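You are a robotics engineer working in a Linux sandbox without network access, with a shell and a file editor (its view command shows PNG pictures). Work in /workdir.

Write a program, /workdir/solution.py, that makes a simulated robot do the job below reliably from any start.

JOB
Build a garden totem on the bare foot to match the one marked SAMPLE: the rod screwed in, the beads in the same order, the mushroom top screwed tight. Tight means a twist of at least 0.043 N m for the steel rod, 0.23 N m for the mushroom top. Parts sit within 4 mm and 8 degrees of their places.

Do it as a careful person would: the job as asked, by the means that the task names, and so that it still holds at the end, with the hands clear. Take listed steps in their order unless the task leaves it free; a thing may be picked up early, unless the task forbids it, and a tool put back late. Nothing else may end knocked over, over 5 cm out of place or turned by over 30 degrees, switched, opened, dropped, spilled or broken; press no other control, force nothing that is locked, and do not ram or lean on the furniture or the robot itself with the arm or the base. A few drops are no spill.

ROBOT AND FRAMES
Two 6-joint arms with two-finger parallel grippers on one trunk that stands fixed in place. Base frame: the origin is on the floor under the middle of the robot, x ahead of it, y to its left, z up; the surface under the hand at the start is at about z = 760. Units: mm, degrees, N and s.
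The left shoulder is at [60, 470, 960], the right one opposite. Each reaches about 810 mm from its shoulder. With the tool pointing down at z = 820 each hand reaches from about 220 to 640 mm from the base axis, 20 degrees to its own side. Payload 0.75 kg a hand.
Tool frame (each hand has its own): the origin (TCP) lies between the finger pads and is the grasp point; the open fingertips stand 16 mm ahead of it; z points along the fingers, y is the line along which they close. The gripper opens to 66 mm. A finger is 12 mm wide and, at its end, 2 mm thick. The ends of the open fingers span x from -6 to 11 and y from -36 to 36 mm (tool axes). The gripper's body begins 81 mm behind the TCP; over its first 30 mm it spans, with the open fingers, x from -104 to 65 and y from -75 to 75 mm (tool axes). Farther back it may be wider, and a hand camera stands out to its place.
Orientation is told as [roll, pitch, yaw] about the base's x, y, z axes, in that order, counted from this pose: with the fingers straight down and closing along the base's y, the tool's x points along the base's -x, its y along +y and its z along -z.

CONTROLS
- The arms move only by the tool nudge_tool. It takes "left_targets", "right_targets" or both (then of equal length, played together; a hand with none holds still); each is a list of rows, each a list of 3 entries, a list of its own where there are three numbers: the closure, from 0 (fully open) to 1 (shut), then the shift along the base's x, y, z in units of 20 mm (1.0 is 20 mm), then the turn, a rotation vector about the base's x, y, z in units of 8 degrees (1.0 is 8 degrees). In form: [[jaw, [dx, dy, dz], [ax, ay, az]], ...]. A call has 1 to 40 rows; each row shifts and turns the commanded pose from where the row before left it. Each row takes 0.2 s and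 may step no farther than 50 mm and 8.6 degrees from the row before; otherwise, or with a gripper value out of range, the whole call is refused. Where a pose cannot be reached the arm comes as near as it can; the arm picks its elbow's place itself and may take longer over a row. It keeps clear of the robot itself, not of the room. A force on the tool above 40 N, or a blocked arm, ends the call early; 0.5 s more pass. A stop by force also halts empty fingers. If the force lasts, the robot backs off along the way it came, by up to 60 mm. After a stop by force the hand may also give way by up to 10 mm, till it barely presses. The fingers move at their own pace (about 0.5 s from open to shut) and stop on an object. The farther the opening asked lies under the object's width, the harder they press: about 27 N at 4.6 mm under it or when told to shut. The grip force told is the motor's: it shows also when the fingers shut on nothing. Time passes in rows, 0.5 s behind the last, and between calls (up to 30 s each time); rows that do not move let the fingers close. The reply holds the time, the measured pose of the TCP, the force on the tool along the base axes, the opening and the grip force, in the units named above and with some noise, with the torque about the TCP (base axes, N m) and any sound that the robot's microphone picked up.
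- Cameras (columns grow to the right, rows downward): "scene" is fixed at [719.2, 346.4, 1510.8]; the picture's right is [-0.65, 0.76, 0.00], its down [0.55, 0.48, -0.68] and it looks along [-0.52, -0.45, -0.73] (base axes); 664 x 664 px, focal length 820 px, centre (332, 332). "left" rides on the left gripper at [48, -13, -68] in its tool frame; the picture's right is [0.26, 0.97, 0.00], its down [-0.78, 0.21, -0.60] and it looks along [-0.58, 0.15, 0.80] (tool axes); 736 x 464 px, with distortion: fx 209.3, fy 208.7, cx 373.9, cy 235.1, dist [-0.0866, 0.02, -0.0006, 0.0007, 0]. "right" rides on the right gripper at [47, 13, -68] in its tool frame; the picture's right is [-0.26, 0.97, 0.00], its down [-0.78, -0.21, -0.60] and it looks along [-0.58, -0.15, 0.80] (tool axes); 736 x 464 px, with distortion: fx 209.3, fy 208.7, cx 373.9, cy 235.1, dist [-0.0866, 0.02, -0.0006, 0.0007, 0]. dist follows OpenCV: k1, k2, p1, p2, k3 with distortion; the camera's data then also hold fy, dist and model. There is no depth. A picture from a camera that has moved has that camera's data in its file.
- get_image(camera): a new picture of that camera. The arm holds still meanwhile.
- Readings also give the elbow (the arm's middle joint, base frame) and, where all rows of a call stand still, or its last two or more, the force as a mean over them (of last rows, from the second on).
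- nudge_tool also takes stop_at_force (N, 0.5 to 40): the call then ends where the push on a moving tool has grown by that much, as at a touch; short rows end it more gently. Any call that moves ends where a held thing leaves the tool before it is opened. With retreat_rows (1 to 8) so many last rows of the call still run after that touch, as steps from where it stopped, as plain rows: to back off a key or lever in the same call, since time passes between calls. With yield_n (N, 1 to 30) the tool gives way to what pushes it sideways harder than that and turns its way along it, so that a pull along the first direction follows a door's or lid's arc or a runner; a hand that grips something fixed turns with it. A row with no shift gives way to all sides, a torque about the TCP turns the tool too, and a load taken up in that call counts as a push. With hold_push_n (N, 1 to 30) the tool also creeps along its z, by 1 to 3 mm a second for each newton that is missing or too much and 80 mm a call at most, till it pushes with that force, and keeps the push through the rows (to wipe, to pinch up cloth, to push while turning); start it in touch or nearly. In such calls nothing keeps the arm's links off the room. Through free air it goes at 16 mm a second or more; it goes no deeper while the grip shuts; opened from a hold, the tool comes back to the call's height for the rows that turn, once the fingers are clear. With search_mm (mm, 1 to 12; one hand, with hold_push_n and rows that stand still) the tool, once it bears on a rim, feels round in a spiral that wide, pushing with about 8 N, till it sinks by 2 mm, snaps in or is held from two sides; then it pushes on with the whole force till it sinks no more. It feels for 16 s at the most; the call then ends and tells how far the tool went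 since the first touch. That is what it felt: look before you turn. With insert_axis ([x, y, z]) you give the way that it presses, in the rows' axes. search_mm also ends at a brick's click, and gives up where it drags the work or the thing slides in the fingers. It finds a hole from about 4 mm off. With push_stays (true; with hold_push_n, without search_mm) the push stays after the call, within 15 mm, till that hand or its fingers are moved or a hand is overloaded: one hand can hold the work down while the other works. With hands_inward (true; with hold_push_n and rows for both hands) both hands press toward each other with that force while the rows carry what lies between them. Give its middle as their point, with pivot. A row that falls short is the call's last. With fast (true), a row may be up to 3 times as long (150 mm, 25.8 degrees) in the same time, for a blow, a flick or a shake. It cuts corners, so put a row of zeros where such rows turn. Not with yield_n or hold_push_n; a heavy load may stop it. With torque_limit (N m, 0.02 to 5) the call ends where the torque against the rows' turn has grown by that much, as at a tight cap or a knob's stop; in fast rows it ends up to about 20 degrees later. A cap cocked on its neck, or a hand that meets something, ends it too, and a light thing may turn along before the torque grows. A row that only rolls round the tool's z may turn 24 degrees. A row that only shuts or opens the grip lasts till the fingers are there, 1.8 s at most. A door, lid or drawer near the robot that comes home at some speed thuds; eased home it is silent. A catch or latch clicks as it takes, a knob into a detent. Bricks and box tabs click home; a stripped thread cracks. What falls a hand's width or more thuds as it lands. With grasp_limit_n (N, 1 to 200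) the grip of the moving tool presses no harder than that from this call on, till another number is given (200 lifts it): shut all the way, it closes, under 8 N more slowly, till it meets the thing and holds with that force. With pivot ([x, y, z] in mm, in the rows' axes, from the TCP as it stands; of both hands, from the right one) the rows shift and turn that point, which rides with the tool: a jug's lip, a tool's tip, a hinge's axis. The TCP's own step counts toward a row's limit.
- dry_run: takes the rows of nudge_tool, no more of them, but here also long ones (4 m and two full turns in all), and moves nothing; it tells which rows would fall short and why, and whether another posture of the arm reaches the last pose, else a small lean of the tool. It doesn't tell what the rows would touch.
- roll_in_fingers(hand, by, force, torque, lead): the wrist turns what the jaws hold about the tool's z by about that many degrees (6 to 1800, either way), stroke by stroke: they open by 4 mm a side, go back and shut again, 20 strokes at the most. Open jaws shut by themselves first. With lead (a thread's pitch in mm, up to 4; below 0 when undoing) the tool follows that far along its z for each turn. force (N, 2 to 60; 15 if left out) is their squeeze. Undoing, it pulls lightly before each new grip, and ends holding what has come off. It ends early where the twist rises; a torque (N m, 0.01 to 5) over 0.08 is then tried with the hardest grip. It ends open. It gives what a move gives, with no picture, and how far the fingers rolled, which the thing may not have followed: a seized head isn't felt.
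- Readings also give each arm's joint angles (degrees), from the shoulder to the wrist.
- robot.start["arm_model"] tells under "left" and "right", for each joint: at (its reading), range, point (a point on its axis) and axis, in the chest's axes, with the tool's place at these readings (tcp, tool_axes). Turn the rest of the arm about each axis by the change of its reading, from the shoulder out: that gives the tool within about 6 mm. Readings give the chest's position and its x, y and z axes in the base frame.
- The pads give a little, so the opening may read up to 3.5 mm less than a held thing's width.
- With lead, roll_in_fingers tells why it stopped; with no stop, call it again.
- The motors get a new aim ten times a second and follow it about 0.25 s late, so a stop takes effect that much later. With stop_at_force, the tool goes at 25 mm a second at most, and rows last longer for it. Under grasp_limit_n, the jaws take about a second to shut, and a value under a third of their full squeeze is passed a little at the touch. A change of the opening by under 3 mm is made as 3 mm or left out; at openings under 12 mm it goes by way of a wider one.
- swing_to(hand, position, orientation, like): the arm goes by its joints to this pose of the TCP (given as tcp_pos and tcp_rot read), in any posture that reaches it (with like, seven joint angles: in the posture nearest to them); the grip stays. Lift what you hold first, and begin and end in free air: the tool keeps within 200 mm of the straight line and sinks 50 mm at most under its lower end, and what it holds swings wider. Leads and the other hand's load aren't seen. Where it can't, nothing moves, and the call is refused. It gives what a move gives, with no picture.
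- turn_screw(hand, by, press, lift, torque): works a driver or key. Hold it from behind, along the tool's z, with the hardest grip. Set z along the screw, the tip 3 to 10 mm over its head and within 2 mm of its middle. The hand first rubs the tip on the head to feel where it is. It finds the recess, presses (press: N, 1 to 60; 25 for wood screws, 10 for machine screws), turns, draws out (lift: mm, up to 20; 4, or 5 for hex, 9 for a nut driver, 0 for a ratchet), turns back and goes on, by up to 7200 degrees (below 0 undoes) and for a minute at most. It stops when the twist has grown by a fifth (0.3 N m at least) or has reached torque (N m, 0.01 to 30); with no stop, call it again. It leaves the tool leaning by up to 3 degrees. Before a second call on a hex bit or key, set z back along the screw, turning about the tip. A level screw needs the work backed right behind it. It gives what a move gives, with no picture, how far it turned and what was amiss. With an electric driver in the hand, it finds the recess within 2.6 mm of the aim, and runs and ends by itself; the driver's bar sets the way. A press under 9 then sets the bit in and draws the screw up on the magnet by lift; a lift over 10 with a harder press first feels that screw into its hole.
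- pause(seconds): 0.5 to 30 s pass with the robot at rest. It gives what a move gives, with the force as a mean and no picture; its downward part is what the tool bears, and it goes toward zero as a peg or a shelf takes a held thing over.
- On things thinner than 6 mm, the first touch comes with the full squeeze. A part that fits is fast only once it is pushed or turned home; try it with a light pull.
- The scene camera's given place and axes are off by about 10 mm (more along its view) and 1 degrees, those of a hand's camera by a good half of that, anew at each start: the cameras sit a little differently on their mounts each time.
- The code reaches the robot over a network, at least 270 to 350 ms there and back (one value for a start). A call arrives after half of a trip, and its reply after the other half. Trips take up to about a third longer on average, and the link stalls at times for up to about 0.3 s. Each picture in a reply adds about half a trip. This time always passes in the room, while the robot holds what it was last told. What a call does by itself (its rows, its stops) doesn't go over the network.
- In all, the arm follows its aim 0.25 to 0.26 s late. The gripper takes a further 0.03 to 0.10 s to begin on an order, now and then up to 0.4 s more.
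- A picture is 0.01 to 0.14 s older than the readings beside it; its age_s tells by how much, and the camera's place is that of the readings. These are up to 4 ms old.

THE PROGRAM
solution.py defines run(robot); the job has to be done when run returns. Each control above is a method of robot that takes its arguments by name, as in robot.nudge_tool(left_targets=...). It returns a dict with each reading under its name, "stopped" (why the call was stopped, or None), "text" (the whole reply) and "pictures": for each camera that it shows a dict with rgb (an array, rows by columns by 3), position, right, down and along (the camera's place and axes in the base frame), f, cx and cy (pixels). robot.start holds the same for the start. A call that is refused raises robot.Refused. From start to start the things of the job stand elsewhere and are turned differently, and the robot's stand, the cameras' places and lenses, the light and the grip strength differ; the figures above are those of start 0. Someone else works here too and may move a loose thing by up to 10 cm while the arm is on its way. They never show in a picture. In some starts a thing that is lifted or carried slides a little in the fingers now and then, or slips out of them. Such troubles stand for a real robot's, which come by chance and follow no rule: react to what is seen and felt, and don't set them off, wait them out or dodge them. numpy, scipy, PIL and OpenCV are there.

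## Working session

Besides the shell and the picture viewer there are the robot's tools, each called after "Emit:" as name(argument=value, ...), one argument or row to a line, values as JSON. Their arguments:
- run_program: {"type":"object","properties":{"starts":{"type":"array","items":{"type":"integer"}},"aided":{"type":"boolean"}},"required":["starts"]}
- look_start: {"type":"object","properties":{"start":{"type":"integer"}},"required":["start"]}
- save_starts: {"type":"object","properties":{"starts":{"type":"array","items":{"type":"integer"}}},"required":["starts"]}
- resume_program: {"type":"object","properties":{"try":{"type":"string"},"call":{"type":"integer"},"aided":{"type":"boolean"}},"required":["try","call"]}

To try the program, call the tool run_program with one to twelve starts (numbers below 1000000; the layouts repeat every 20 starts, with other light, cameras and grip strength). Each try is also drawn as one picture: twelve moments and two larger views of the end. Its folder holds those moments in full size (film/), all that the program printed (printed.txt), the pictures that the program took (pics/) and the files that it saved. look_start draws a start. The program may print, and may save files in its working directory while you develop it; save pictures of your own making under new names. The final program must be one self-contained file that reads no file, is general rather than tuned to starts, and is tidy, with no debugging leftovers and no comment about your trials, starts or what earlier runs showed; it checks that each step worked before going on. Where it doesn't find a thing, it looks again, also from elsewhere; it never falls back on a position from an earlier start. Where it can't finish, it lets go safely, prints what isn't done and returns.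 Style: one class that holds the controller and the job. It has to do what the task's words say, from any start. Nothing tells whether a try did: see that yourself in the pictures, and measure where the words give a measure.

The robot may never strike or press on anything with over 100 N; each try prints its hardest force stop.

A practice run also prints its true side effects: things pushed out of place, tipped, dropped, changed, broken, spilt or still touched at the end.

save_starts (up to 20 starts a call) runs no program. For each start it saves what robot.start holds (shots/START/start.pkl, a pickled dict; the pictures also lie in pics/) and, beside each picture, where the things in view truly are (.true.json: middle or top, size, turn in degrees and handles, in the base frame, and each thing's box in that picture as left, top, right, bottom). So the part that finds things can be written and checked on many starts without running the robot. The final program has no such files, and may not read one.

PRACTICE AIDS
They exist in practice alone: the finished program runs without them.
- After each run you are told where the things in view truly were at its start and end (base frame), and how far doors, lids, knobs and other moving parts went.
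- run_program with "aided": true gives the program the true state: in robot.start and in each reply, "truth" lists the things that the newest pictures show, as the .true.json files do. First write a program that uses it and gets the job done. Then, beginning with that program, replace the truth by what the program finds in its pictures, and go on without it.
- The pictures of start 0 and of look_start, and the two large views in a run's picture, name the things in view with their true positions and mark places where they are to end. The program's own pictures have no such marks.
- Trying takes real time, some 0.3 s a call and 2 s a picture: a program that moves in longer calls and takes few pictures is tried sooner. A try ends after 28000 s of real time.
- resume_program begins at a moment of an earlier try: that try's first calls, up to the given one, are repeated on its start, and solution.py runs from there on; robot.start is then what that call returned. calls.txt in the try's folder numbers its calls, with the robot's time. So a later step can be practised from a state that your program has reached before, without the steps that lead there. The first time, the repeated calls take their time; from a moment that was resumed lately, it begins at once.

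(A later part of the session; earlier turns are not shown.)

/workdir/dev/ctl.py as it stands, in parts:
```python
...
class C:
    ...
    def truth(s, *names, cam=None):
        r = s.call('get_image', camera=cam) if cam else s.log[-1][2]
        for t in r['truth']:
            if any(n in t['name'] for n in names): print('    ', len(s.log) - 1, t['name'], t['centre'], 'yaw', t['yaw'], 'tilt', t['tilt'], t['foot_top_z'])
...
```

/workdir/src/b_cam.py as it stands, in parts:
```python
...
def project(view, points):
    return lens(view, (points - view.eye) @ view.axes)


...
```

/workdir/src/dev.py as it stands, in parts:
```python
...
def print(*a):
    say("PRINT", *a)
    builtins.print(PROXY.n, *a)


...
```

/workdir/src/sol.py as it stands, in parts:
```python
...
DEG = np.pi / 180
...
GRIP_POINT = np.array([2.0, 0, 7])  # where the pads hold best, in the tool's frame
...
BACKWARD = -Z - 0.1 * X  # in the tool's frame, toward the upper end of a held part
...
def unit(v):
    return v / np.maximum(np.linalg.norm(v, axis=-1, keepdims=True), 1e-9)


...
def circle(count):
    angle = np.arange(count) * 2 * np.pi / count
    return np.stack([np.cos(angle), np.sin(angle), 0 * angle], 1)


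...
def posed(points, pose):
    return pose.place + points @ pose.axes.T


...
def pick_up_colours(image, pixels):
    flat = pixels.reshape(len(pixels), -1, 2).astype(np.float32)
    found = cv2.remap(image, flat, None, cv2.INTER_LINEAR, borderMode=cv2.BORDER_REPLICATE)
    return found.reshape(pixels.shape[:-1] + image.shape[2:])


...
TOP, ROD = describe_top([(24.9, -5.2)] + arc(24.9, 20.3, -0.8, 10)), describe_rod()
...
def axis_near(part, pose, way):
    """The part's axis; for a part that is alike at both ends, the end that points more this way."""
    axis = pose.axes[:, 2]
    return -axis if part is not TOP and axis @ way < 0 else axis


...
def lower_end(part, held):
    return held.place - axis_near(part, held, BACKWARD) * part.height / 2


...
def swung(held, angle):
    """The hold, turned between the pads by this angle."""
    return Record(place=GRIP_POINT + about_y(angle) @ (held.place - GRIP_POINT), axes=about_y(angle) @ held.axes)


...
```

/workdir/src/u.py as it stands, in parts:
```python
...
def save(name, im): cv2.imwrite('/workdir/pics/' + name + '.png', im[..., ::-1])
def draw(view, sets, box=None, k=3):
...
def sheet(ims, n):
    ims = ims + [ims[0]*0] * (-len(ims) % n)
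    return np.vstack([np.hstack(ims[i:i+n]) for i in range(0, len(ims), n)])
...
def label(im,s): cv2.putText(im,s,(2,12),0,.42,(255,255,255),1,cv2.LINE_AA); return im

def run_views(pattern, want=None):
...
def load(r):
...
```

```bash
cd /workdir/runs/043_start1000; sed -n 1,200p log.txt | awk '$1<=142' | cut -c1-215
```

```text
   0     0 == STEP find_board
   6     8   lock_on left view [array([424., -68., 770.,   0.]), array([424. , -68. , 770. ,   1.6]), array([424. , -68. , 770. ,  -3.1]), array([424. , -68. , 770. ,  -1.6]), array([284., -84., 770.,   0.]), array(
   6     8   lock_on right view [array([423.3, -48.2, 770. ,   0. ])] -> True 
   6     8 == STEP read_sample
   9    21   look right q0.52 at [ -68.8 -254.5  211.1] dq [-0.  -0.  -0.   2.9 -2.3  2.8] foot [ 0. -0.] cpu 0.6 | gr [ 0.   0.3 -0.1] t0/0 q0.65; pu [-0.  -0.1 -0. ] t0/0 q0.82; mu [-0.3  0.7 -0.5] t0/0 q0.61; st 
   9    21   view_spot [  32. -185.   95.] 230 0.70 0 -> view 
   9    21 == STEP add steel rod
   9    21   grasp steel rod right pose pose([-10. -85.  72.] z[0.0, 0.0, 1.0]) true [-10. -85.  72.] t0 y-90 q [ 50.9  26.5 107.3 -47.1  28.3  69.3] lean 32 lack 0.0 ease 0.7
  12    27   look right q0.56 at [ -83.3 -103.8  173.9] dq [-0.1 -0.  -0.1  2.7 -2.1  2.8] foot [-0.   0.1] cpu 0.4 | gr [-0.1 -0.  -0. ] t0/0 q0.60; pu [0.1 0.5 0. ] t0/0 q0.74; st [0. 0. 0.] t0/0 q1.00
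  14    31   look right q0.52 at [-11.3 -85.3 120.1] dq [-0.1  0.  -0.2  2.7 -2.1  2.8] foot [-0.1  0.3] cpu 0.4 | gr [ 2.7 -0.1 -1.4] t4/0 q0.51; pu [-0.   0.7  0. ] t0/0 q0.68; st [0. 0. 0.] t0/0 q1.00
  16    34   look right q0.46 at [-12.5 -85.8  79.2] dq [-0.2  0.1 -0.3  2.8 -2.1  2.7] foot [-0.   0.3] cpu 0.4 | pu [-0.2 -0.1  0.3] t0/0 q0.64; st [0. 0. 0.] t0/0 q1.00
  18    36   look right q0.35 at [-12.  -85.3  54.3] dq [-0.2  0.1 -0.3  2.8 -2.   2.7] foot [ 0.1 -0.1] cpu 0.4 | pu [0.  0.1 0.1] t0/0 q0.57; st [0. 0. 0.] t0/0 q1.00
  18    36   approach steel rod 0.20 -> pose([-11.9 -85.5  55. ] z[0.51, 0.14, -0.85]) | true [-10. -85.  72.] t0 y-90
  20    42   pick_up steel rod -> right | true [-11. -85. 151.] t0 y-90
  22    44   look right q0.59 at [ -1.6  -1.7 174.1] dq [-0.2  0.  -0.3  3.  -2.   2.5] foot [-0.1 -0.2] cpu 0.5 | pi [ 0.5  0.6 -0.6] t0/0 q0.52; pu [ 0.1  0.  -0. ] t0/0 q0.74; mu [-0.3  0.8 -0.6] t0/0 q0.62
  22    44      held steel rod est [ -0.2  -0.1 192.1] t0 true [  0.   0. 161.] t1 y-57 foot [ 0.  0. 15.] t0 y-90 w 6.8
  41    69      sink -0.1/-1 -1.0/3 -0.8/1 -0.9/2 -2.3/2 -0.8/2 -1.1/2 -0.7/3 -0.6/2 -1.0/3 -1.6/2 -1.9/1 -1.1/2 -0.3/2 -1.1/3 1.2/3 5.2/7 9.2/10 13.1/12
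  42    69   look right q0.57 at [ -6.3  10.2 114.9] dq [-0.2  0.1 -0.3  3.  -2.1  2.5] foot [-0.2 -0.1] cpu 0.4 | pi [ 0.1  0.7 -0.7] t0/0 q0.52; pu [0.  0.3 0. ] t0/0 q0.70; mu [-0.6  0.2 -0.5] t0/0 q0.60
  42    69      held steel rod est [ -5.2  11.4 133. ] t1 true [ -4.  12. 102.] t4 y-56 foot [ 0.  0. 15.] t0 y-90 w 6.8
  43    71      length felt [16.4  0.  26.4]
  45    73   look right q0.61 at [ -1.   -2.3 204.7] dq [-0.2  0.  -0.3  3.  -2.1  2.4] foot [-0.  -0.2] cpu 0.4 | pi [ 0.4  0.  -0.6] t0/0 q0.60; pu [-0.1 -0.2 -0.1] t0/0 q0.72; mu [-0.3  0.3 -0.5] t0/0 q0.67
  45    73      held steel rod est [  0.3  -0.7 191.7] t0 true [  1.  -1. 192.] t6 y-56 foot [ 0.  0. 15.] t0 y-90 w 6.8
  71   106      sink 0.3/0 -2.3/0 -0.3/2 -0.4/2 -0.4/2 -0.0/3 -0.7/3 -0.5/2 -2.8/1 -0.2/2 -0.1/2 -0.1/1 -0.7/2 -0.7/2 -1.2/2 0.8/0 0.1/2 -1.2/1 -2.3/0 -1.2/1 -0.2/2 0.2/3 0.0/1 -0.3/2 1.6/5 3.7/6
  72   106   look right q0.50 at [-10.2   7.2 114.6] dq [-0.2  0.1 -0.4  2.9 -2.1  2.3] foot [-0.1  0. ] cpu 0.5 | pi [-0.1 -0.4 -0.7] t0/0 q0.50; pu [-0.4  0.   0. ] t0/0 q0.71; mu [-0.9 -0.1 -0.7] t0/0 q0.57
  72   106      held steel rod est [ -8.7   8.9 101.6] t0 true [ -9.   9. 102.] t6 y-57 foot [ 0.  0. 15.] t0 y-90 w 6.8
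  73   108      length felt [-0.2  0.  -0.4]
  75   109   look right q0.57 at [ -1.7  -1.7 118.2] dq [-0.2  0.1 -0.4  3.  -2.1  2.3] foot [-0.1 -0.1] cpu 0.5 | gr [ 0.6 -0.6 -0.2] t0/0 q0.39; pi [ 0.   0.9 -0.8] t0/0 q0.58; pu [-0.1  0.4  0. ] t0/0 q0.70; mu [
  75   109      held steel rod est [ -0.3  -0.1 105.5] t0 true [  0.   0. 106.] t7 y-57 foot [ 0.  0. 15.] t0 y-90 w 6.8
  83   120      sink -1.1/0 0.2/4 2.1/5 3.9/7 6.0/7
  84   120   look right q0.57 at [ -0.3  -0.5 114.6] dq [-0.2  0.1 -0.3  3.  -2.2  2.4] foot [-0.1  0. ] cpu 0.5 | pi [ 0.1  0.7 -0.8] t0/0 q0.55; pu [-0.2  0.2  0.1] t0/0 q0.71; mu [-0.6 -0.1 -0.6] t0/0 q0.59
  84   120      held steel rod est [  1.3   1.3 102. ] t0 true [  1.   1. 102.] t8 y-56 foot [ 0.  0. 15.] t0 y-90 w 6.8
  84   120   touch got 0.0 end [ 1.8  1.7 30. ] true [  1.   1. 102.] t8 y-56 foot [ 0.  0. 15.] t0 y-90
  86   123   look right q0.60 at [  0.3  -0.3 135. ] dq [-0.2 -0.  -0.4  3.  -2.2  2.3] foot [ 0. -0.] cpu 0.5 | pi [ 0.5  0.2 -0.7] t0/0 q0.53; pu [ 0.   0.3 -0.2] t0/0 q0.72; mu [-0.5  0.1 -0.7] t0/0 q0.62
  86   123      held steel rod est [  1.7   1.2 122.3] t0 true [  2.   1. 123.] t9 y-57 foot [ 0.  0. 15.] t0 y-90 w 6.8
  88   125   look right q0.56 at [ -2.2  -1.9 118.8] dq [-0.2  0.  -0.4  3.  -2.1  2.4] foot [-0.1 -0. ] cpu 0.5 | gr [ 0.8 -0.7 -0.3] t0/0 q0.40; pi [-0.   0.2 -0.7] t0/0 q0.51; pu [-0.1  0.3  0. ] t0/0 q0.72; mu [
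  88   125      held steel rod est [ -0.8  -0.3 106.1] t0 true [ -1.  -1. 106.] t9 y-57 foot [ 0.  0. 15.] t0 y-90 w 6.8
  98   139      sink 0.3/3 0.2/3 1.9/5 3.7/7 5.6/7
  99   139   look right q0.57 at [ -0.7  -0.7 114.3] dq [-0.2  0.  -0.4  3.  -2.1  2.4] foot [-0.  0.] cpu 0.5 | pi [ 0.2  0.8 -0.8] t0/0 q0.54; pu [-0.1  0.4  0. ] t0/0 q0.69; mu [-0.7  0.6 -0.7] t0/0 q0.54
  99   139      held steel rod est [  0.8   1.  101.7] t0 true [  1.   1. 102.] t10 y-57 foot [ 0.  0. 15.] t0 y-90 w 6.8
 103   143   look right q0.58 at [ -1.2  -1.  114.2] dq [-0.2  0.  -0.4  3.  -2.1  2.4] foot [-0.2 -0. ] cpu 0.5 | pi [ 0.2  0.5 -0.7] t0/0 q0.55; pu [-0.1  0.3 -0. ] t0/0 q0.72; mu [-0.7  0.6 -0.8] t0/0 q0.57
 103   143      held steel rod est [  0.3   0.7 101.6] t0 true [  1.   0. 102.] t10 y-57 foot [ 0.  0. 15.] t0 y-90 w 6.8
 103   143   touch got 0.4 end [ 0.7  1.  29.6] true [  1.   0. 102.] t10 y-57 foot [ 0.  0. 15.] t0 y-90
 105   146   look right q0.57 at [ -2.   -1.  133.9] dq [-0.2  0.  -0.4  3.  -2.1  2.4] foot [-0.1  0. ] cpu 0.5 | pi [ 0.1  0.6 -0.6] t0/0 q0.55; pu [-0.1  0.3 -0.1] t0/0 q0.72; mu [-0.7  0.3 -0.6] t0/0 q0.56
 105   146      held steel rod est [ -0.6   0.7 121.2] t0 true [  0.   0. 122.] t11 y-56 foot [ 0.  0. 15.] t0 y-90 w 6.8
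 107   148   look right q0.58 at [ -1.6  -2.7 117.9] dq [-0.2  0.  -0.3  3.  -2.1  2.3] foot [-0.1 -0. ] cpu 0.5 | pi [ 0.3  0.6 -0.6] t0/0 q0.50; pu [-0.   0.1  0.1] t0/0 q0.69; mu [-0.4  0.5 -0.6] t0/0 q0.60
 107   148      held steel rod est [ -0.   -0.8 105.4] t0 true [  0.  -1. 105.] t8 y-57 foot [ 0.  0. 15.] t0 y-90 w 6.8
 115   159      sink 1.7/0 -0.0/3 1.5/3 3.5/3 5.5/7
 116   159   look right q0.58 at [ -0.7  -1.5 114.3] dq [-0.2  0.  -0.3  3.  -2.2  2.4] foot [-0.2 -0.1] cpu 0.4 | pi [ 0.2  0.6 -0.6] t0/0 q0.55; pu [-0.2  0.2  0.1] t0/0 q0.70; mu [-0.6  0.7 -0.6] t0/0 q0.58
 116   159      held steel rod est [  1.    0.4 101.8] t0 true [  1.   0. 102.] t9 y-56 foot [ 0.  0. 15.] t0 y-90 w 6.8
 116   159   touch got 0.2 end [ 1.5  0.9 29.8] true [  1.   0. 102.] t9 y-56 foot [ 0.  0. 15.] t0 y-90
 118   162   look right q0.60 at [ -1.3  -0.7 133.2] dq [-0.2  0.  -0.3  3.  -2.2  2.4] foot [-0.1  0.1] cpu 0.5 | pi [ 0.1  0.1 -0.5] t0/0 q0.56; pu [-0.2  0.3 -0. ] t0/0 q0.72; mu [-0.8  0.4 -0.7] t0/0 q0.59
 118   162      held steel rod est [  0.4   1.4 120.7] t2 true [  1.   1. 121.] t10 y-56 foot [ 0.  0. 15.] t0 y-90 w 6.8
 120   164   look right q0.52 at [ -1.2  -1.8 119.1] dq [-0.2  0.  -0.3  2.9 -2.1  2.4] foot [-0.2  0. ] cpu 0.5 | gr [ 0.6 -0.6 -0.4] t0/0 q0.40; pi [-0.1  0.5 -0.8] t0/0 q0.58; pu [-0.3  0.3 -0. ] t0/0 q0.71; mu [
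 120   164      held steel rod est [  0.2  -0.4 106.4] t0 true [  0.  -1. 107.] t14 y-56 foot [ 0.  0. 15.] t0 y-90 w 6.8
 129   176      sink -0.5/1 0.7/2 1.1/3 2.8/5 4.5/6
 130   176   look right q0.50 at [ -0.8  -0.6 113.2] dq [-0.2  0.  -0.3  2.9 -2.1  2.4] foot [-0.2  0. ] cpu 0.6 | gr [ 0.6 -0.9 -0.3] t0/0 q0.38; pi [-0.1  0.4 -0.7] t0/0 q0.55; pu [-0.3  0.1 -0. ] t0/0 q0.71; mu [
 130   176      held steel rod est [  0.6   0.9 100.5] t0 true [  1.   0. 101.] t15 y-56 foot [ 0.  0. 15.] t0 y-90 w 6.8
 134   181   look right q0.53 at [ -0.7  -1.2 113. ] dq [-0.2  0.  -0.3  2.9 -2.1  2.4] foot [-0.2  0.1] cpu 0.6 | gr [ 0.7 -0.6 -0.4] t0/0 q0.39; pi [-0.2 -0.  -0.6] t0/0 q0.54; pu [-0.4  0.2  0.1] t0/0 q0.71; mu [
 134   181      held steel rod est [  0.6   0.3 100.3] t0 true [  1.   0. 101.] t15 y-57 foot [ 0.  0. 15.] t0 y-90 w 6.8
 134   181   touch got 1.7 end [ 0.8  0.6 28.3] true [  1.   0. 101.] t15 y-57 foot [ 0.  0. 15.] t0 y-90
 136   186   let_go right 206.00 -> None 
 137   186   look right q0.57 at [ -1.   -0.1 207.8] dq [-0.2  0.  -0.3  3.  -2.2  2.4] foot [0.1 0.1] cpu 0.5 | pi [ 0.6 -0.7 -0.6] t0/0 q0.57; pu [-0.1 -0.1 -0. ] t0/0 q0.66; mu [-0.4  0.4 -0.7] t0/0 q0.73
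 137   186   height_on_totem view steel rod -> None | true [61. 65. 15.] t107 y-57
 137   186 PRINT Trouble: the steel rod doesn't show on the totem
 139   190   recover -> None 
 141   192   look right q0.51 at [-32.3 -51.1 207.2] dq [-0.1  0.1 -0.3  2.9 -2.3  2.5] foot [0.2 0.2] cpu 0.6 | gr [-0.4  0.2 -0.1] t0/0 q0.62; pi [ 0.8  0.1 -0.6] t0/0 q0.54; pu [ 0.2  0.1 -0. ] t0/0 q0.80; mu [-0
 141   192   view_spot [ 0.  0. 92.] 190 0.44 -> view 
 141   192   height_on_totem view steel rod -> None | true [61. 65. 15.] t107 y-57
```

```bash
cd /workdir/src; cat > t63.py <<'E'
from u import *
R={r.n:r for r in run_views('043_start1000')}; ims=[]
for n in (22,42,45,72,75,84,116,134):
    r=R[n]; v=load(r); tool=Record(**r.tool); held=Record(**r.held)
    end=posed(lower_end(ROD,held),tool); c=project(v,np.array([0,0,30.]))
    b=(int(c[0])-60,int(c[1])-50,int(c[0])+60,int(c[1])+130)
    ims.append(label(draw(v,[project(v,end+circle(12)*4)],b,3),r.tag))
save('a',sheet(ims,4))
E
python3 t63.py; sed -n 175,349p b_cam.py
```

```text
    def match(now, blur):
        misses = offsets - now[:, None]
        weights = strengths / (1 + (misses / blur) ** 2) ** 2
        best = weights.argmax(1)
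        return misses[rows, best], weights[rows, best]

    for blur in blurs:
        now = offset_for(state)
        jacobian = np.stack([offset_for(state + step) - now for step in np.diag(probe)], 1) / probe
        miss, weight = match(now, blur)
        weighted = jacobian.T * weight / max(blur, 1.0) ** 2
        covariance = np.linalg.inv(weighted @ jacobian + firmness)
        state = state + covariance @ (weighted @ miss - firmness @ state)
    return state, covariance, match(offset_for(state), 1.0)[1]


FIT_STAGES = ((8, (4, 3, 2, 1.5)), (3, (1.2, 0.8, 0.6, 0.6)))  # reach and blurs, in pixels


# The fingers

def finger_corners(opening, back=-22.0):
    """Both fingers in the tool's frame, from their tips to z = back."""
    share = (16 - back) / 38
    tip = box((-1.0, 8.8), (0.05, 1.95), (16,))
    root = tip + share * (box((-14.4, 16.6), (3.7, 18.4), (-22,)) - tip)
    finger = np.r_[tip, root] + Y * opening / 2
    return finger, finger * [1, -1, 1]


def find_mount(view, opening):
    """Corrects a view, told in the tool's frame, by where the dark fingers show in it."""
    fingers, light = [solid(corners) for corners in finger_corners(opening)], view.rgb.max(-1)
    shade = np.percentile(light[np.any([covered_by(view, body.corners) for body in fingers], 0)], 30)
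    backdrop = np.clip((cv2.GaussianBlur(light, (0, 0), 1.0) / shade - 1.4) / 1.2, 0, 1).astype(np.float32)
    spread = np.repeat([6, 0.01], 3)

    def finger_edges(step):
        found = outline(fingers, shifted(view, step))
        return subset(found, (found.points[:, 2] > -20) & (found.behind < 0))

    def sharpened(state):
        for reach, blurs in FIT_STAGES:
            edges = finger_edges(state)
            behind = cross_sections(backdrop, edges, reach)
            trust = (1 - behind[:, :-8]) * (0.2 + 0.8 * behind[:, 8:])
            steps = best_steps(slopes(cross_sections(light, edges, reach)), shade / 3, trust)
            state, _, weights = fit_edges(edges, steps, lambda x: project(shifted(view, x), edges.points), state,
                                          np.diag(spread ** 2), blurs)
        return weights.mean() - 0.002 * ((state / spread) ** 2).sum(), state

    some, shifts = subset(finger_edges(np.zeros(6)), slice(None, None, 4)), box(*[np.arange(-22.5, 23, 1.5)] * 3)
    pixels = project(view, some.points - shifts[:, None])
    inner, outer = (pick_up_colours(backdrop, pixels + step * some.normals) for step in (-3, 3))
    contrast, fits = (outer - inner).mean(1), []
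    for _ in range(6):
        shift = shifts[contrast.argmax()]
        contrast[np.linalg.norm(shifts - shift, axis=1) < 4] = -1
        fits.append(sharpened(np.r_[shift, 0, 0, 0]))
    return shifted(view, max(fits, key=lambda fit: fit[0])[1])


# The board

def board_solids():
    """The foot's four solids first, then the board's wood, then the rest."""
    rounded = np.concatenate([corner + lathe([(2.4, 0), (2.4, 15.6), (1.7, 17.3), (0.6, 18)], 8)
                              for corner in box((-37.5, 37.5), (-37.5, 37.5), (0,))])
    disc = lathe([(32, 18), (32, FOOT_HEIGHT - 0.2)])
    stack = lathe([(25, FOOT_HEIGHT), (26, 65), (25, 180), (12, SAMPLE_HEIGHT)], 16)
    solids = [solid(rounded, "stone"), solid(disc, "stone"),
              solid(lathe([(32, FOOT_HEIGHT - 0.2), (32, FOOT_HEIGHT)]), "stone", 0.5),
              solid(lathe([(4.35, 28.2), (4.35, 28.3)], 20), "hole", 5),
              solid(box(*zip(BOARD_MIN, BOARD_MAX), (-BOARD_THICKNESS, 0)), "wood"),
              solid(box((-400, 500), (-500, 500), (-20, -BOARD_THICKNESS)), "paper", edged=False),
              solid(box((-40.2, -15.9), (-228, -142.2), (0, 0.3)), "label"),
              solid(rounded + SAMPLE, "stone"), solid(disc + SAMPLE, "stone"), solid(stack + SAMPLE, edged=False),
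              solid(box((-12.6, 12.6), (-12.6, 12.6), (0, 30)) + HOLDER, "brown")]
    for corner in box((-1, 1), (-1, 1), (1,)):
        solids += [solid(box((13.1, 51), (41, 51), (0, 6.2)) * corner, "brown"),
                   solid(box((41, 51), (13.1, 41), (0, 6.2)) * corner, "brown")]
    return solids


BOARD, FOOT_SOLIDS, WOOD, SAMPLE_STACK = board_solids(), 4, 4, 9
ROD_SOCKETS = [BOARD[1].corners, BOARD[10].corners]


def measure_white(view):
    """The colour of the foot's grey in this picture, judged by the board's wood; None if little shows."""
    pixels = box(range(4, view.rgb.shape[1], 8), range(4, view.rgb.shape[0], 8), (0,))[:, :2]
    colours = pick_up_colours(view.rgb, pixels)[cast(BOARD, view.eye, rays(view, pixels))[0] == WOOD]
    red, green, blue = colours.T
    wood = colours[(red > 90) & (red > 1.2 * blue) & (red < 1.6 * green)]
    return np.median(wood, 0) / PAINT["wood"] if len(wood) > 40 else None


def board_edges(view, solids, gap=3.0, contrast=0.08):
    edges = outline(solids, view, gap)
    known = np.array([body.paint is not None for body in solids] + [False])[edges.behind]
    return subset(edges, known & (np.abs(edges.inside - edges.outside).max(1) > contrast))


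def guess_board_poses(view, count=4):
    """Likely places and turns of the board, for a view told in the base frame."""
    cell, reach = 4.0, 32
    xs, ys = np.arange(60, 900, cell), np.arange(-600, 600, cell)
    ground = box(xs, ys, (BOARD_LEVEL + 10,)).reshape(len(xs), len(ys), 3)
    pixels = project(view, ground)
    colours = pick_up_colours(cv2.GaussianBlur(view.rgb, (0, 0), 0.8), pixels)
    seen = in_picture(view, pixels) & (colours.max(-1) > 60)
    redness = np.where(seen, tone(colours / 170)[..., 1], np.median(tone(colours[seen] / 170)[:, 1]))
    patch = box(*[np.arange(-reach, reach + 1) * cell] * 2, (0,))
    ring = (np.linalg.norm(patch, axis=1) < 75).reshape(2 * reach + 1, -1)
    scores = []
    for yaw in np.arange(0, 90, 7.5) * DEG:
        paints = cast(BOARD[:WOOD + 1] + BOARD[-8:], 2000 * Z, unit(patch @ about_z(yaw) - 2000 * Z))[0]
        stone = (paints < FOOT_SOLIDS).reshape(ring.shape)
        pattern = (stone[ring].mean() - stone) * ring
        scores.append(cv2.filter2D(np.clip(redness, *np.percentile(redness[seen], [2, 80])), -1, pattern))
    best, yaws, guesses = np.max(scores, 0), np.argmax(scores, 0) * 7.5 * DEG, []
    for _ in range(count):
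        spot = np.unravel_index(best.argmax(), best.shape)
        guesses += [np.r_[ground[spot][:2], BOARD_LEVEL, wrap(yaws[spot] + k * np.pi / 2)] for k in range(4)]
        best[np.linalg.norm(ground - ground[spot], axis=-1) < 60] = -np.inf
    return guesses


def search_board(view, rounds=6):
    """A rough correction of a view that may be some degrees off, by random trials, and its merit."""
    edges = board_edges(view, BOARD, 4, 0.2)
    if len(edges.points) < 30:
        return np.zeros(6), 0.0
    inside, outside = tone(edges.inside), tone(edges.outside)
    tones = tone(cv2.GaussianBlur(view.rgb, (0, 0), 1.5) / view.white).astype(np.float32)
    chance, spread = np.random.default_rng(0), np.repeat([8, 0.06], 3)
    trials = chance.normal(size=(200 * rounds, 6)) * spread
    for _ in range(rounds):
        pixels = lens(view, (edges.points - view.eye - trials[:, None, :3]) @ (turn(trials[:, 3:]) @ view.axes))
        inner, outer = (pick_up_colours(tones, pixels + step * edges.normals) for step in (-3, 3))
        agreement = (alike(inner, inside, 0.25) * alike(outer, outside, 0.25)
                     - alike(inner, outside, 0.25) * alike(outer, inside, 0.25))
        merit = agreement.mean(1) - 0.002 * ((trials / spread) ** 2).sum(1)
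        best = trials[np.argsort(-merit)[:25]]
        scatter = np.cov(best.T) * 0.4 + np.diag((spread * 0.05) ** 2)
        trials = np.r_[best, best[chance.integers(0, 12, 300)] + chance.multivariate_normal(np.zeros(6), scatter, 300)]
    return best[0], merit.max()


def fit_board(view, solids, step, prior):
    """Fits the view's correction (six numbers) and the loose foot's shift and turn in its cleats (three)."""
    state, covariance, weights = np.r_[step, 0, 0, 0], prior, np.zeros(0)

    def pixels_for(x):
        on_foot = (edges.owner < FOOT_SOLIDS)[:, None]
        return project(shifted(view, x), np.where(on_foot, edges.points @ about_z(-x[8]) + x[6:] * FLAT, edges.points))

    for reach, blurs in FIT_STAGES:
        edges = board_edges(shifted(view, state), solids)
        if len(edges.points) < 10:
            break
        edges.pixels = pixels_for(state)
        sections = cross_sections(view.rgb, edges, reach) / view.white
        change = edges.outside - edges.inside
        change = unit(change - 0.7 * change.mean(1, keepdims=True))
        change -= 0.5 * change.mean(1, keepdims=True)
        tones = tone(sections)
        trust = (alike(tones[:, :-8], tone(edges.inside)[:, None], 0.25)
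                 * alike(tones[:, 8:], tone(edges.outside)[:, None], 0.25))
        steps = best_steps(slopes((sections * change[:, None]).sum(-1)), 0.03, trust)
        state, covariance, weights = fit_edges(edges, steps, pixels_for, state, prior, blurs)
        weights = weights[np.median(sections.max(-1), 1) > 0.35]
    return state, covariance, weights.sum() / (len(weights) + 40)
```

View /workdir/pics/a.png

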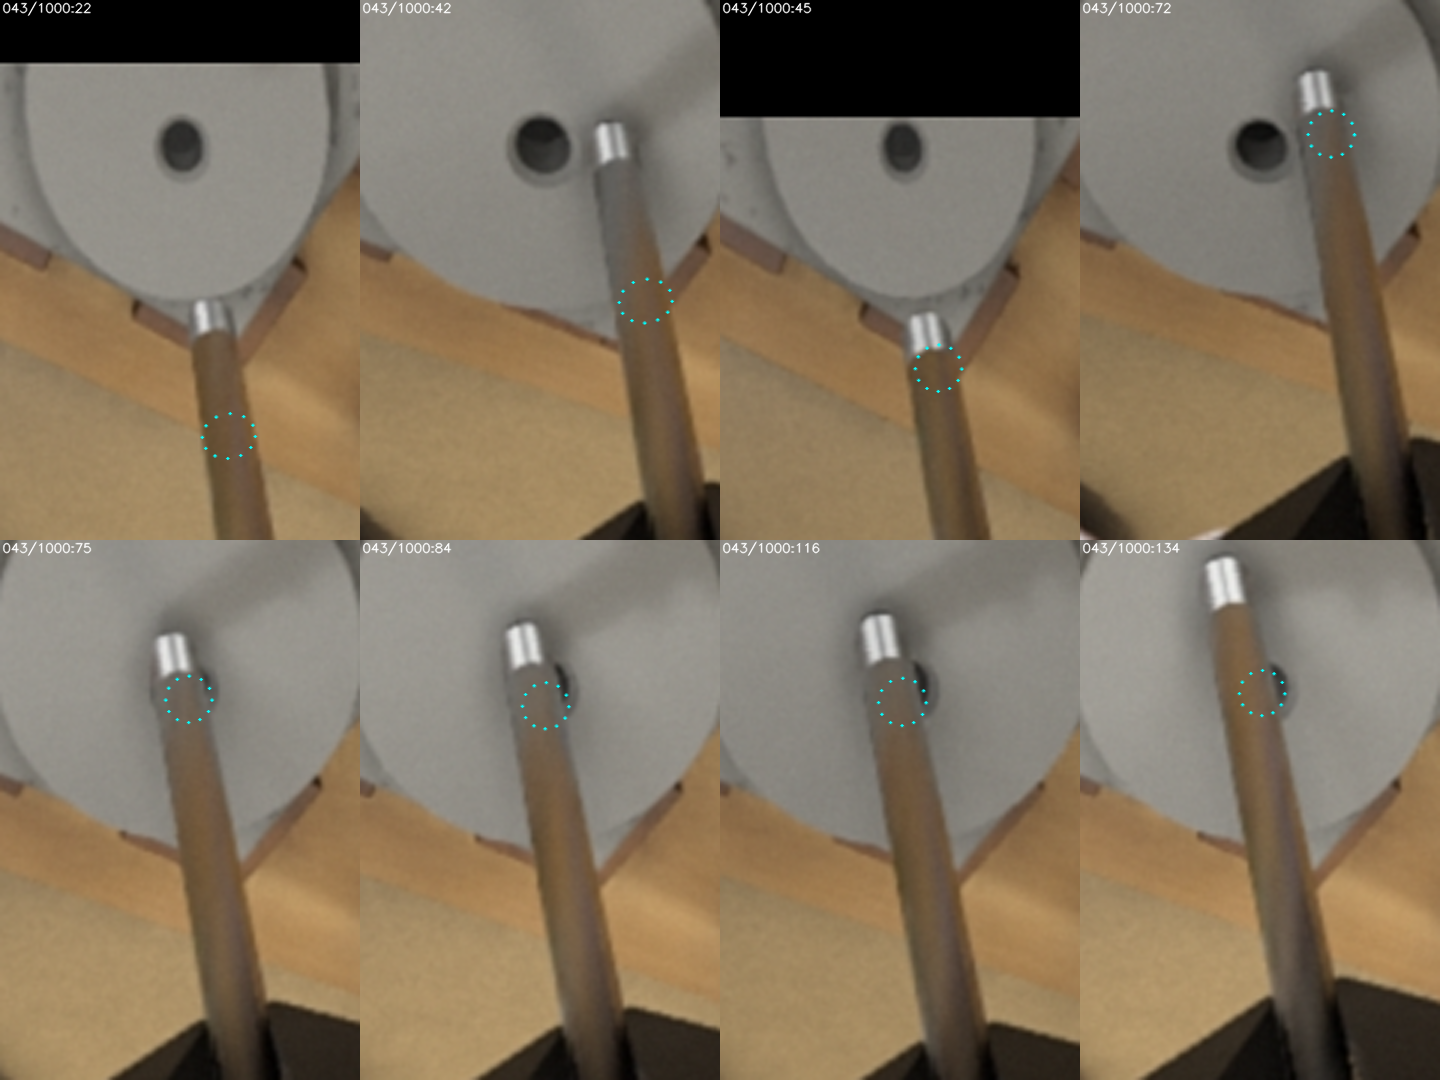

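```bash
cd /workdir/src; cat > t64.py <<'E'
from u import *
import collections
A=run_views('0[34][3563]*',lambda r:r.part=='steel rod'); G=collections.defaultdict(list)
for r in A: G[r.dir].append(r)
print(collections.Counter(len(g) for g in G.values()))
ims=[]
for d,g in list(G.items())[-42::3]:
    for r in (g[0],g[1],g[2],g[-1]):
        v=load(r); tool=Record(**r.tool); held=Record(**r.held)
        end=posed(lower_end(ROD,held),tool); c=project(v,end)
        b=(int(c[0])-30,int(c[1])-25,int(c[0])+30,int(c[1])+35)
        ims.append(label(draw(v,[project(v,end+circle(8)*3.2)],b,3),r.tag))
save('a',sheet(ims,8))
E
python3 t64.py
```

```text
Counter({4: 41, 22: 1, 17: 1, 16: 1})
```

View /workdir/pics/a.png

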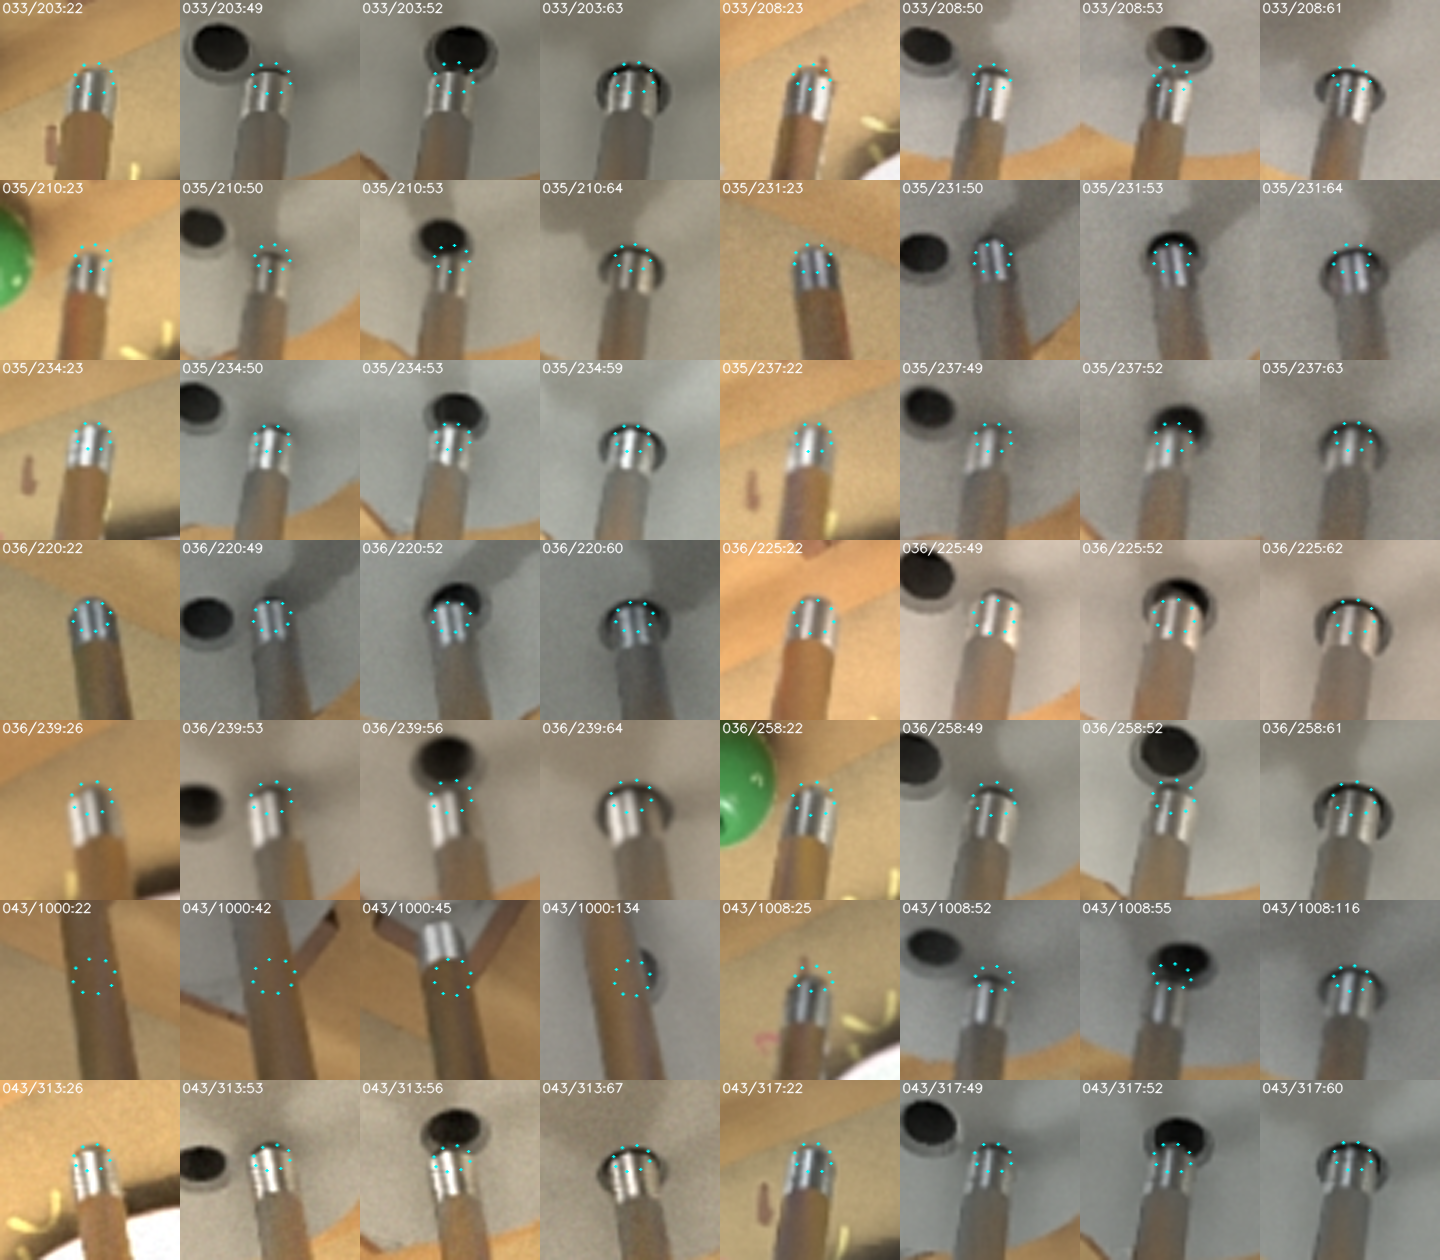

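```bash
cd /workdir/src; cat > t65.py <<'E'
from u import *
import collections,os
if not os.path.exists('/tmp/rodviews.pkl'):
    A=run_views('0[34][34563]*',lambda r:r.part=='steel rod'); V=[]; seen=collections.Counter()
    for r in A:
        v=load(r); k=seen[r.dir]; seen[r.dir]+=1
        w=Record(**{a:b for a,b in vars(v).items() if a in ('focal','middle','dist','light','tag')},eye=r.mount[0],axes=r.mount[1],rgb=v.rgb.astype(np.uint8))
        V.append((w,Record(**r.tool),Record(**r.held),k,r.truth['steel rod']))
    pickle.dump(V,open('/tmp/rodviews.pkl','wb'))
V=pickle.load(open('/tmp/rodviews.pkl','rb'))
def stripes(view,held,P):
    axis,end=axis_near(ROD,held,BACKWARD),lower_end(ROD,held)
    across=unit(np.cross(axis,view.eye-end)); front=np.cross(across,axis)
    ring=circle(48)[np.arange(-P['k'],P['k']+1)]@[front,across,axis]*3.6
    g=np.diff(pick_up_colours(view.lg,project(view,end+ring+np.arange(0.5,18)[:,None,None]*axis)))
    th,sh=g[P['a']:P['b']],g[P['b']:P['c']]
    return np.abs(th.mean(0)).mean()-P['i']*th.std(0).mean()-P['s']*np.abs(sh).mean()
def test(P,show=False):
    O=[]
    for v,tool,held,k,t in V:
        v.lg=np.log(v.light); L=np.linalg.norm(lower_end(ROD,held)-GRIP_POINT)
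        h=posed(lower_end(ROD,held),tool)[2]-30
        d=np.arange(-24,24.1,.5); sc=np.array([stripes(v,swung(held,x/L),P) for x in d]); j=sc.argmax()
        O.append((v.tag,k,h,d[j],sc[j],sc[abs(d-d[j])>8].max(),t['tilt'],L))
    return O
if __name__=='__main__':
  for P in [dict(k=6,a=1,b=10,c=17,i=1,s=1),dict(k=6,a=2,b=10,c=15,i=.5,s=1),dict(k=5,a=2,b=10,c=15,i=1,s=.5),dict(k=8,a=2,b=10,c=15,i=1,s=1)]:
    O=test(P); print(P)
    for k in range(4):
        o=np.array([x[3:6] for x in O if x[1]==k and '1000' not in x[0]]); print(k,'off',np.percentile(o[:,0],[0,5,25,50,75,95,100]),'score',np.percentile(o[:,1]*100,[0,10,50]),'second',np.percentile(o[:,2]*100,[50,90,100]),'margin',((o[:,1]-o[:,2])*100).min().round(2))
  for x in test(dict(k=6,a=1,b=10,c=17,i=1,s=1)):
    if '1000' in x[0] or '1008' in x[0]: print(x[0],'h %.0f d %.1f (%.0f deg) sc %.1f second %.1f tilt %d'%(x[2],x[3],x[3]/x[7]/DEG,x[4]*100,x[5]*100,x[6]))
E
python3 t65.py
```

```text
{'k': 6, 'a': 1, 'b': 10, 'c': 17, 'i': 1, 's': 1}
0 off [-3.   -2.15 -1.5  -1.   -0.5   0.5   3.  ] score [2.08 3.18 5.3 ] second [-0.25  0.44  1.19] margin 2.49
1 off [-3.   -2.15 -1.5  -0.5   0.    1.65 10.5 ] score [0.42 3.49 5.35] second [0.28 1.1  1.81] margin 0.74
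2 off [-4.5  -2.5  -1.5  -0.5   0.    1.15 10.5 ] score [1.79 3.33 5.83] second [0.21 0.76 1.04] margin 1.24
3 off [-4.   -1.65 -1.   -0.5   0.    1.15 11.  ] score [1.66 3.74 5.66] second [0.06 0.52 1.48] margin 1.7
{'k': 6, 'a': 2, 'b': 10, 'c': 15, 'i': 0.5, 's': 1}
0 off [-2.5 -2.  -1.  -0.5  0.   1.   3. ] score [3.45 4.63 6.97] second [0.24 0.83 1.56] margin 2.96
1 off [-2.5  -2.   -1.   -0.5   0.    2.15 10.5 ] score [1.97 4.46 6.61] second [0.56 1.45 1.94] margin 1.72
2 off [-4.5  -2.15 -1.   -0.5   0.    1.65 10.5 ] score [2.69 4.44 7.26] second [0.45 1.28 1.51] margin 2.08
3 off [-3.5 -1.5 -1.  -0.5  0.5  1.5 11. ] score [3.33 4.76 6.93] second [0.27 0.69 1.72] margin 3.16
{'k': 5, 'a': 2, 'b': 10, 'c': 15, 'i': 1, 's': 0.5}
0 off [-2.5  -1.5  -0.75 -0.5   0.    1.    3.5 ] score [4.43 5.68 7.8 ] second [2.2  2.77 3.72] margin 2.81
1 off [-24.   -1.8  -1.    0.    0.5   2.    4. ] score [3.87 4.97 7.45] second [1.57 2.55 4.15] margin 0.01
2 off [-3.5  -2.   -0.5   0.    0.5   1.65 10.5 ] score [4.1  5.28 7.99] second [1.48 2.28 2.75] margin 2.59
3 off [-2.5  -1.15 -0.5   0.    0.5   1.65 11.  ] score [4.25 5.57 8.04] second [1.36 2.15 2.8 ] margin 1.66
{'k': 8, 'a': 2, 'b': 10, 'c': 15, 'i': 1, 's': 1}
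0 off [-2.5  -2.   -0.75 -0.5   0.    1.    3.5 ] score [1.12 2.36 4.14] second [-0.41  0.1   0.38] margin 1.39
1 off [-2.5  -1.65 -1.   -0.5   0.5   2.15  9.  ] score [-0.13  2.4   4.22] second [0.06 0.53 1.34] margin 0.16
2 off [-3.5  -2.15 -1.   -0.5   0.    1.65 10.5 ] score [1.38 2.6  4.37] second [-0.11  0.36  0.8 ] margin 1.12
3 off [-3.5 -1.5 -0.5  0.   0.5  1.5 11. ] score [0.82 2.91 4.33] second [-0.24  0.16  1.01] margin 0.99
043/1000:22 h 90 d -11.5 (-14 deg) sc -0.2 second -0.8 tilt 1
043/1000:42 h 31 d -13.0 (-16 deg) sc 0.4 second -0.3 tilt 4
043/1000:45 h 90 d 6.5 (5 deg) sc 6.3 second -0.2 tilt 6
043/1000:72 h -0 d 7.5 (6 deg) sc 6.2 second 0.9 tilt 6
043/1000:75 h 4 d 8.0 (6 deg) sc 6.4 second -0.4 tilt 7
043/1000:84 h -0 d 11.0 (8 deg) sc 6.6 second -0.1 tilt 8
043/1000:86 h 20 d 11.0 (8 deg) sc 6.0 second 0.9 tilt 9
043/1000:88 h 4 d 11.0 (8 deg) sc 6.6 second -0.1 tilt 9
043/1000:99 h -0 d 13.0 (10 deg) sc 6.5 second -0.1 tilt 10
043/1000:103 h -0 d 13.0 (10 deg) sc 6.7 second -0.1 tilt 10
043/1000:105 h 19 d 13.0 (10 deg) sc 5.9 second 0.8 tilt 11
043/1000:107 h 3 d 10.0 (7 deg) sc 7.2 second -0.3 tilt 8
043/1000:116 h -0 d 11.5 (8 deg) sc 7.8 second -0.1 tilt 9
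043/1000:118 h 19 d 15.0 (11 deg) sc 7.3 second 0.5 tilt 10
043/1000:120 h 4 d 18.0 (13 deg) sc 6.5 second 0.2 tilt 14
043/1000:130 h -1 d 19.5 (14 deg) sc 6.7 second -0.1 tilt 15
043/1000:134 h -2 d 20.0 (15 deg) sc 7.0 second 0.1 tilt 15
043/1008:25 h 87 d -3.0 (-4 deg) sc 2.9 second -0.9 tilt 3
043/1008:52 h 1 d -3.0 (-4 deg) sc 4.2 second 0.4 tilt 4
043/1008:55 h 3 d -4.5 (-5 deg) sc 3.6 second 0.5 tilt 4
043/1008:66 h -0 d -4.0 (-5 deg) sc 5.1 second 0.4 tilt 4
043/1008:70 h -1 d -6.0 (-7 deg) sc 3.3 second -0.0 tilt 6
043/1008:72 h 18 d -6.0 (-7 deg) sc 2.9 second -0.5 tilt 5
043/1008:74 h 5 d -6.0 (-7 deg) sc 2.7 second -0.5 tilt 6
043/1008:80 h -0 d -5.5 (-6 deg) sc 3.1 second 0.1 tilt 6
043/1008:84 h -1 d -7.0 (-8 deg) sc 2.5 second 0.4 tilt 7
043/1008:86 h 19 d -7.0 (-8 deg) sc 2.4 second -0.8 tilt 7
043/1008:88 h 5 d -10.0 (-12 deg) sc 2.9 second -1.5 tilt 11
043/1008:97 h -1 d -10.5 (-12 deg) sc 3.0 second -2.2 tilt 12
043/1008:101 h -1 d -11.0 (-13 deg) sc 2.5 second -1.7 tilt 12
043/1008:103 h 17 d -8.0 (-9 deg) sc 2.2 second -1.2 tilt 12
043/1008:105 h 4 d -4.5 (-5 deg) sc 3.3 second 0.0 tilt 4
043/1008:116 h -3 d -0.5 (-1 deg) sc 5.8 second -0.1 tilt 0
```

```bash
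cd /workdir/src; cat > t66.py <<'E'
from t65 import *
last={}
for x in V: last[x[0].tag.split(':')[0]]=x
for P in [dict(k=6,a=2,b=10,c=15,i=.5,s=1),dict(k=6,a=3,b=10,c=15,i=.5,s=1),dict(k=6,a=2,b=9,c=14,i=.5,s=1),dict(k=7,a=2,b=10,c=15,i=.3,s=1.3)]:
  E=[]
  for tag,(v,tool,held,k,t) in last.items():
    if '1000' in tag: continue
    v.lg=np.log(v.light); L=np.linalg.norm(lower_end(ROD,held)-GRIP_POINT)
    H=[swung(held,x/L) for x in np.arange(-15,15.1,.25)]; sc=[stripes(v,h,P) for h in H]; h=H[int(np.argmax(sc))]
    out=unit(np.cross(tool.axes[:,1],Z)); foot=np.zeros(3)
    e0,e1=[posed(lower_end(ROD,x),tool) for x in (held,h)]
    E.append((e0@out,e1@out,e0@tool.axes[:,1],e0[2]-30,t['tilt'],np.degrees(np.arccos(abs((tool.axes@h.axes)[2,2])))))
  E=np.array(E); print(P,len(E)); print(np.percentile(E,[0,5,25,50,75,95,100],axis=0).T)
E
python3 t66.py
```

```text
{'k': 6, 'a': 2, 'b': 10, 'c': 15, 'i': 0.5, 's': 1} 55
[[-5.25 -0.27  0.26  0.58  0.92  1.53  2.28]
 [-8.25 -0.25  0.27  0.88  1.36  1.77  2.39]
 [-1.46 -0.66 -0.19  0.12  0.39  0.69  0.75]
 [-3.46 -3.35 -3.18 -3.12 -3.02 -2.93 -2.74]
 [ 0.    0.    0.    0.    0.    0.   27.  ]
 [ 0.08  0.1   0.31  0.78  1.23  1.9   3.37]]
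{'k': 6, 'a': 3, 'b': 10, 'c': 15, 'i': 0.5, 's': 1} 55
[[-5.25 -0.27  0.26  0.58  0.92  1.53  2.28]
 [-8.25 -0.73  0.06  0.7   1.16  1.71  2.34]
 [-1.46 -0.66 -0.19  0.12  0.39  0.69  0.75]
 [-3.46 -3.35 -3.18 -3.12 -3.02 -2.93 -2.74]
 [ 0.    0.    0.    0.    0.    0.   27.  ]
 [ 0.09  0.11  0.26  0.8   1.13  2.03  3.37]]
{'k': 6, 'a': 2, 'b': 9, 'c': 14, 'i': 0.5, 's': 1} 55
[[-5.25 -0.27  0.26  0.58  0.92  1.53  2.28]
 [-7.5   0.26  1.34  1.93  2.46  2.84  3.4 ]
 [-1.46 -0.66 -0.19  0.12  0.39  0.69  0.75]
 [-3.46 -3.35 -3.18 -3.12 -3.02 -2.93 -2.74]
 [ 0.    0.    0.    0.    0.    0.   27.  ]
 [ 0.11  0.47  1.11  1.9   2.37  3.08  3.37]]
{'k': 7, 'a': 2, 'b': 10, 'c': 15, 'i': 0.3, 's': 1.3} 55
[[-5.25 -0.27  0.26  0.58  0.92  1.53  2.28]
 [-8.75 -0.25  0.31  0.99  1.47  2.22  2.4 ]
 [-1.46 -0.66 -0.19  0.12  0.39  0.69  0.75]
 [-3.46 -3.35 -3.18 -3.12 -3.02 -2.93 -2.74]
 [ 0.    0.    0.    0.    0.    0.   27.  ]
 [ 0.08  0.12  0.39  0.98  1.36  1.96  4.  ]]
```

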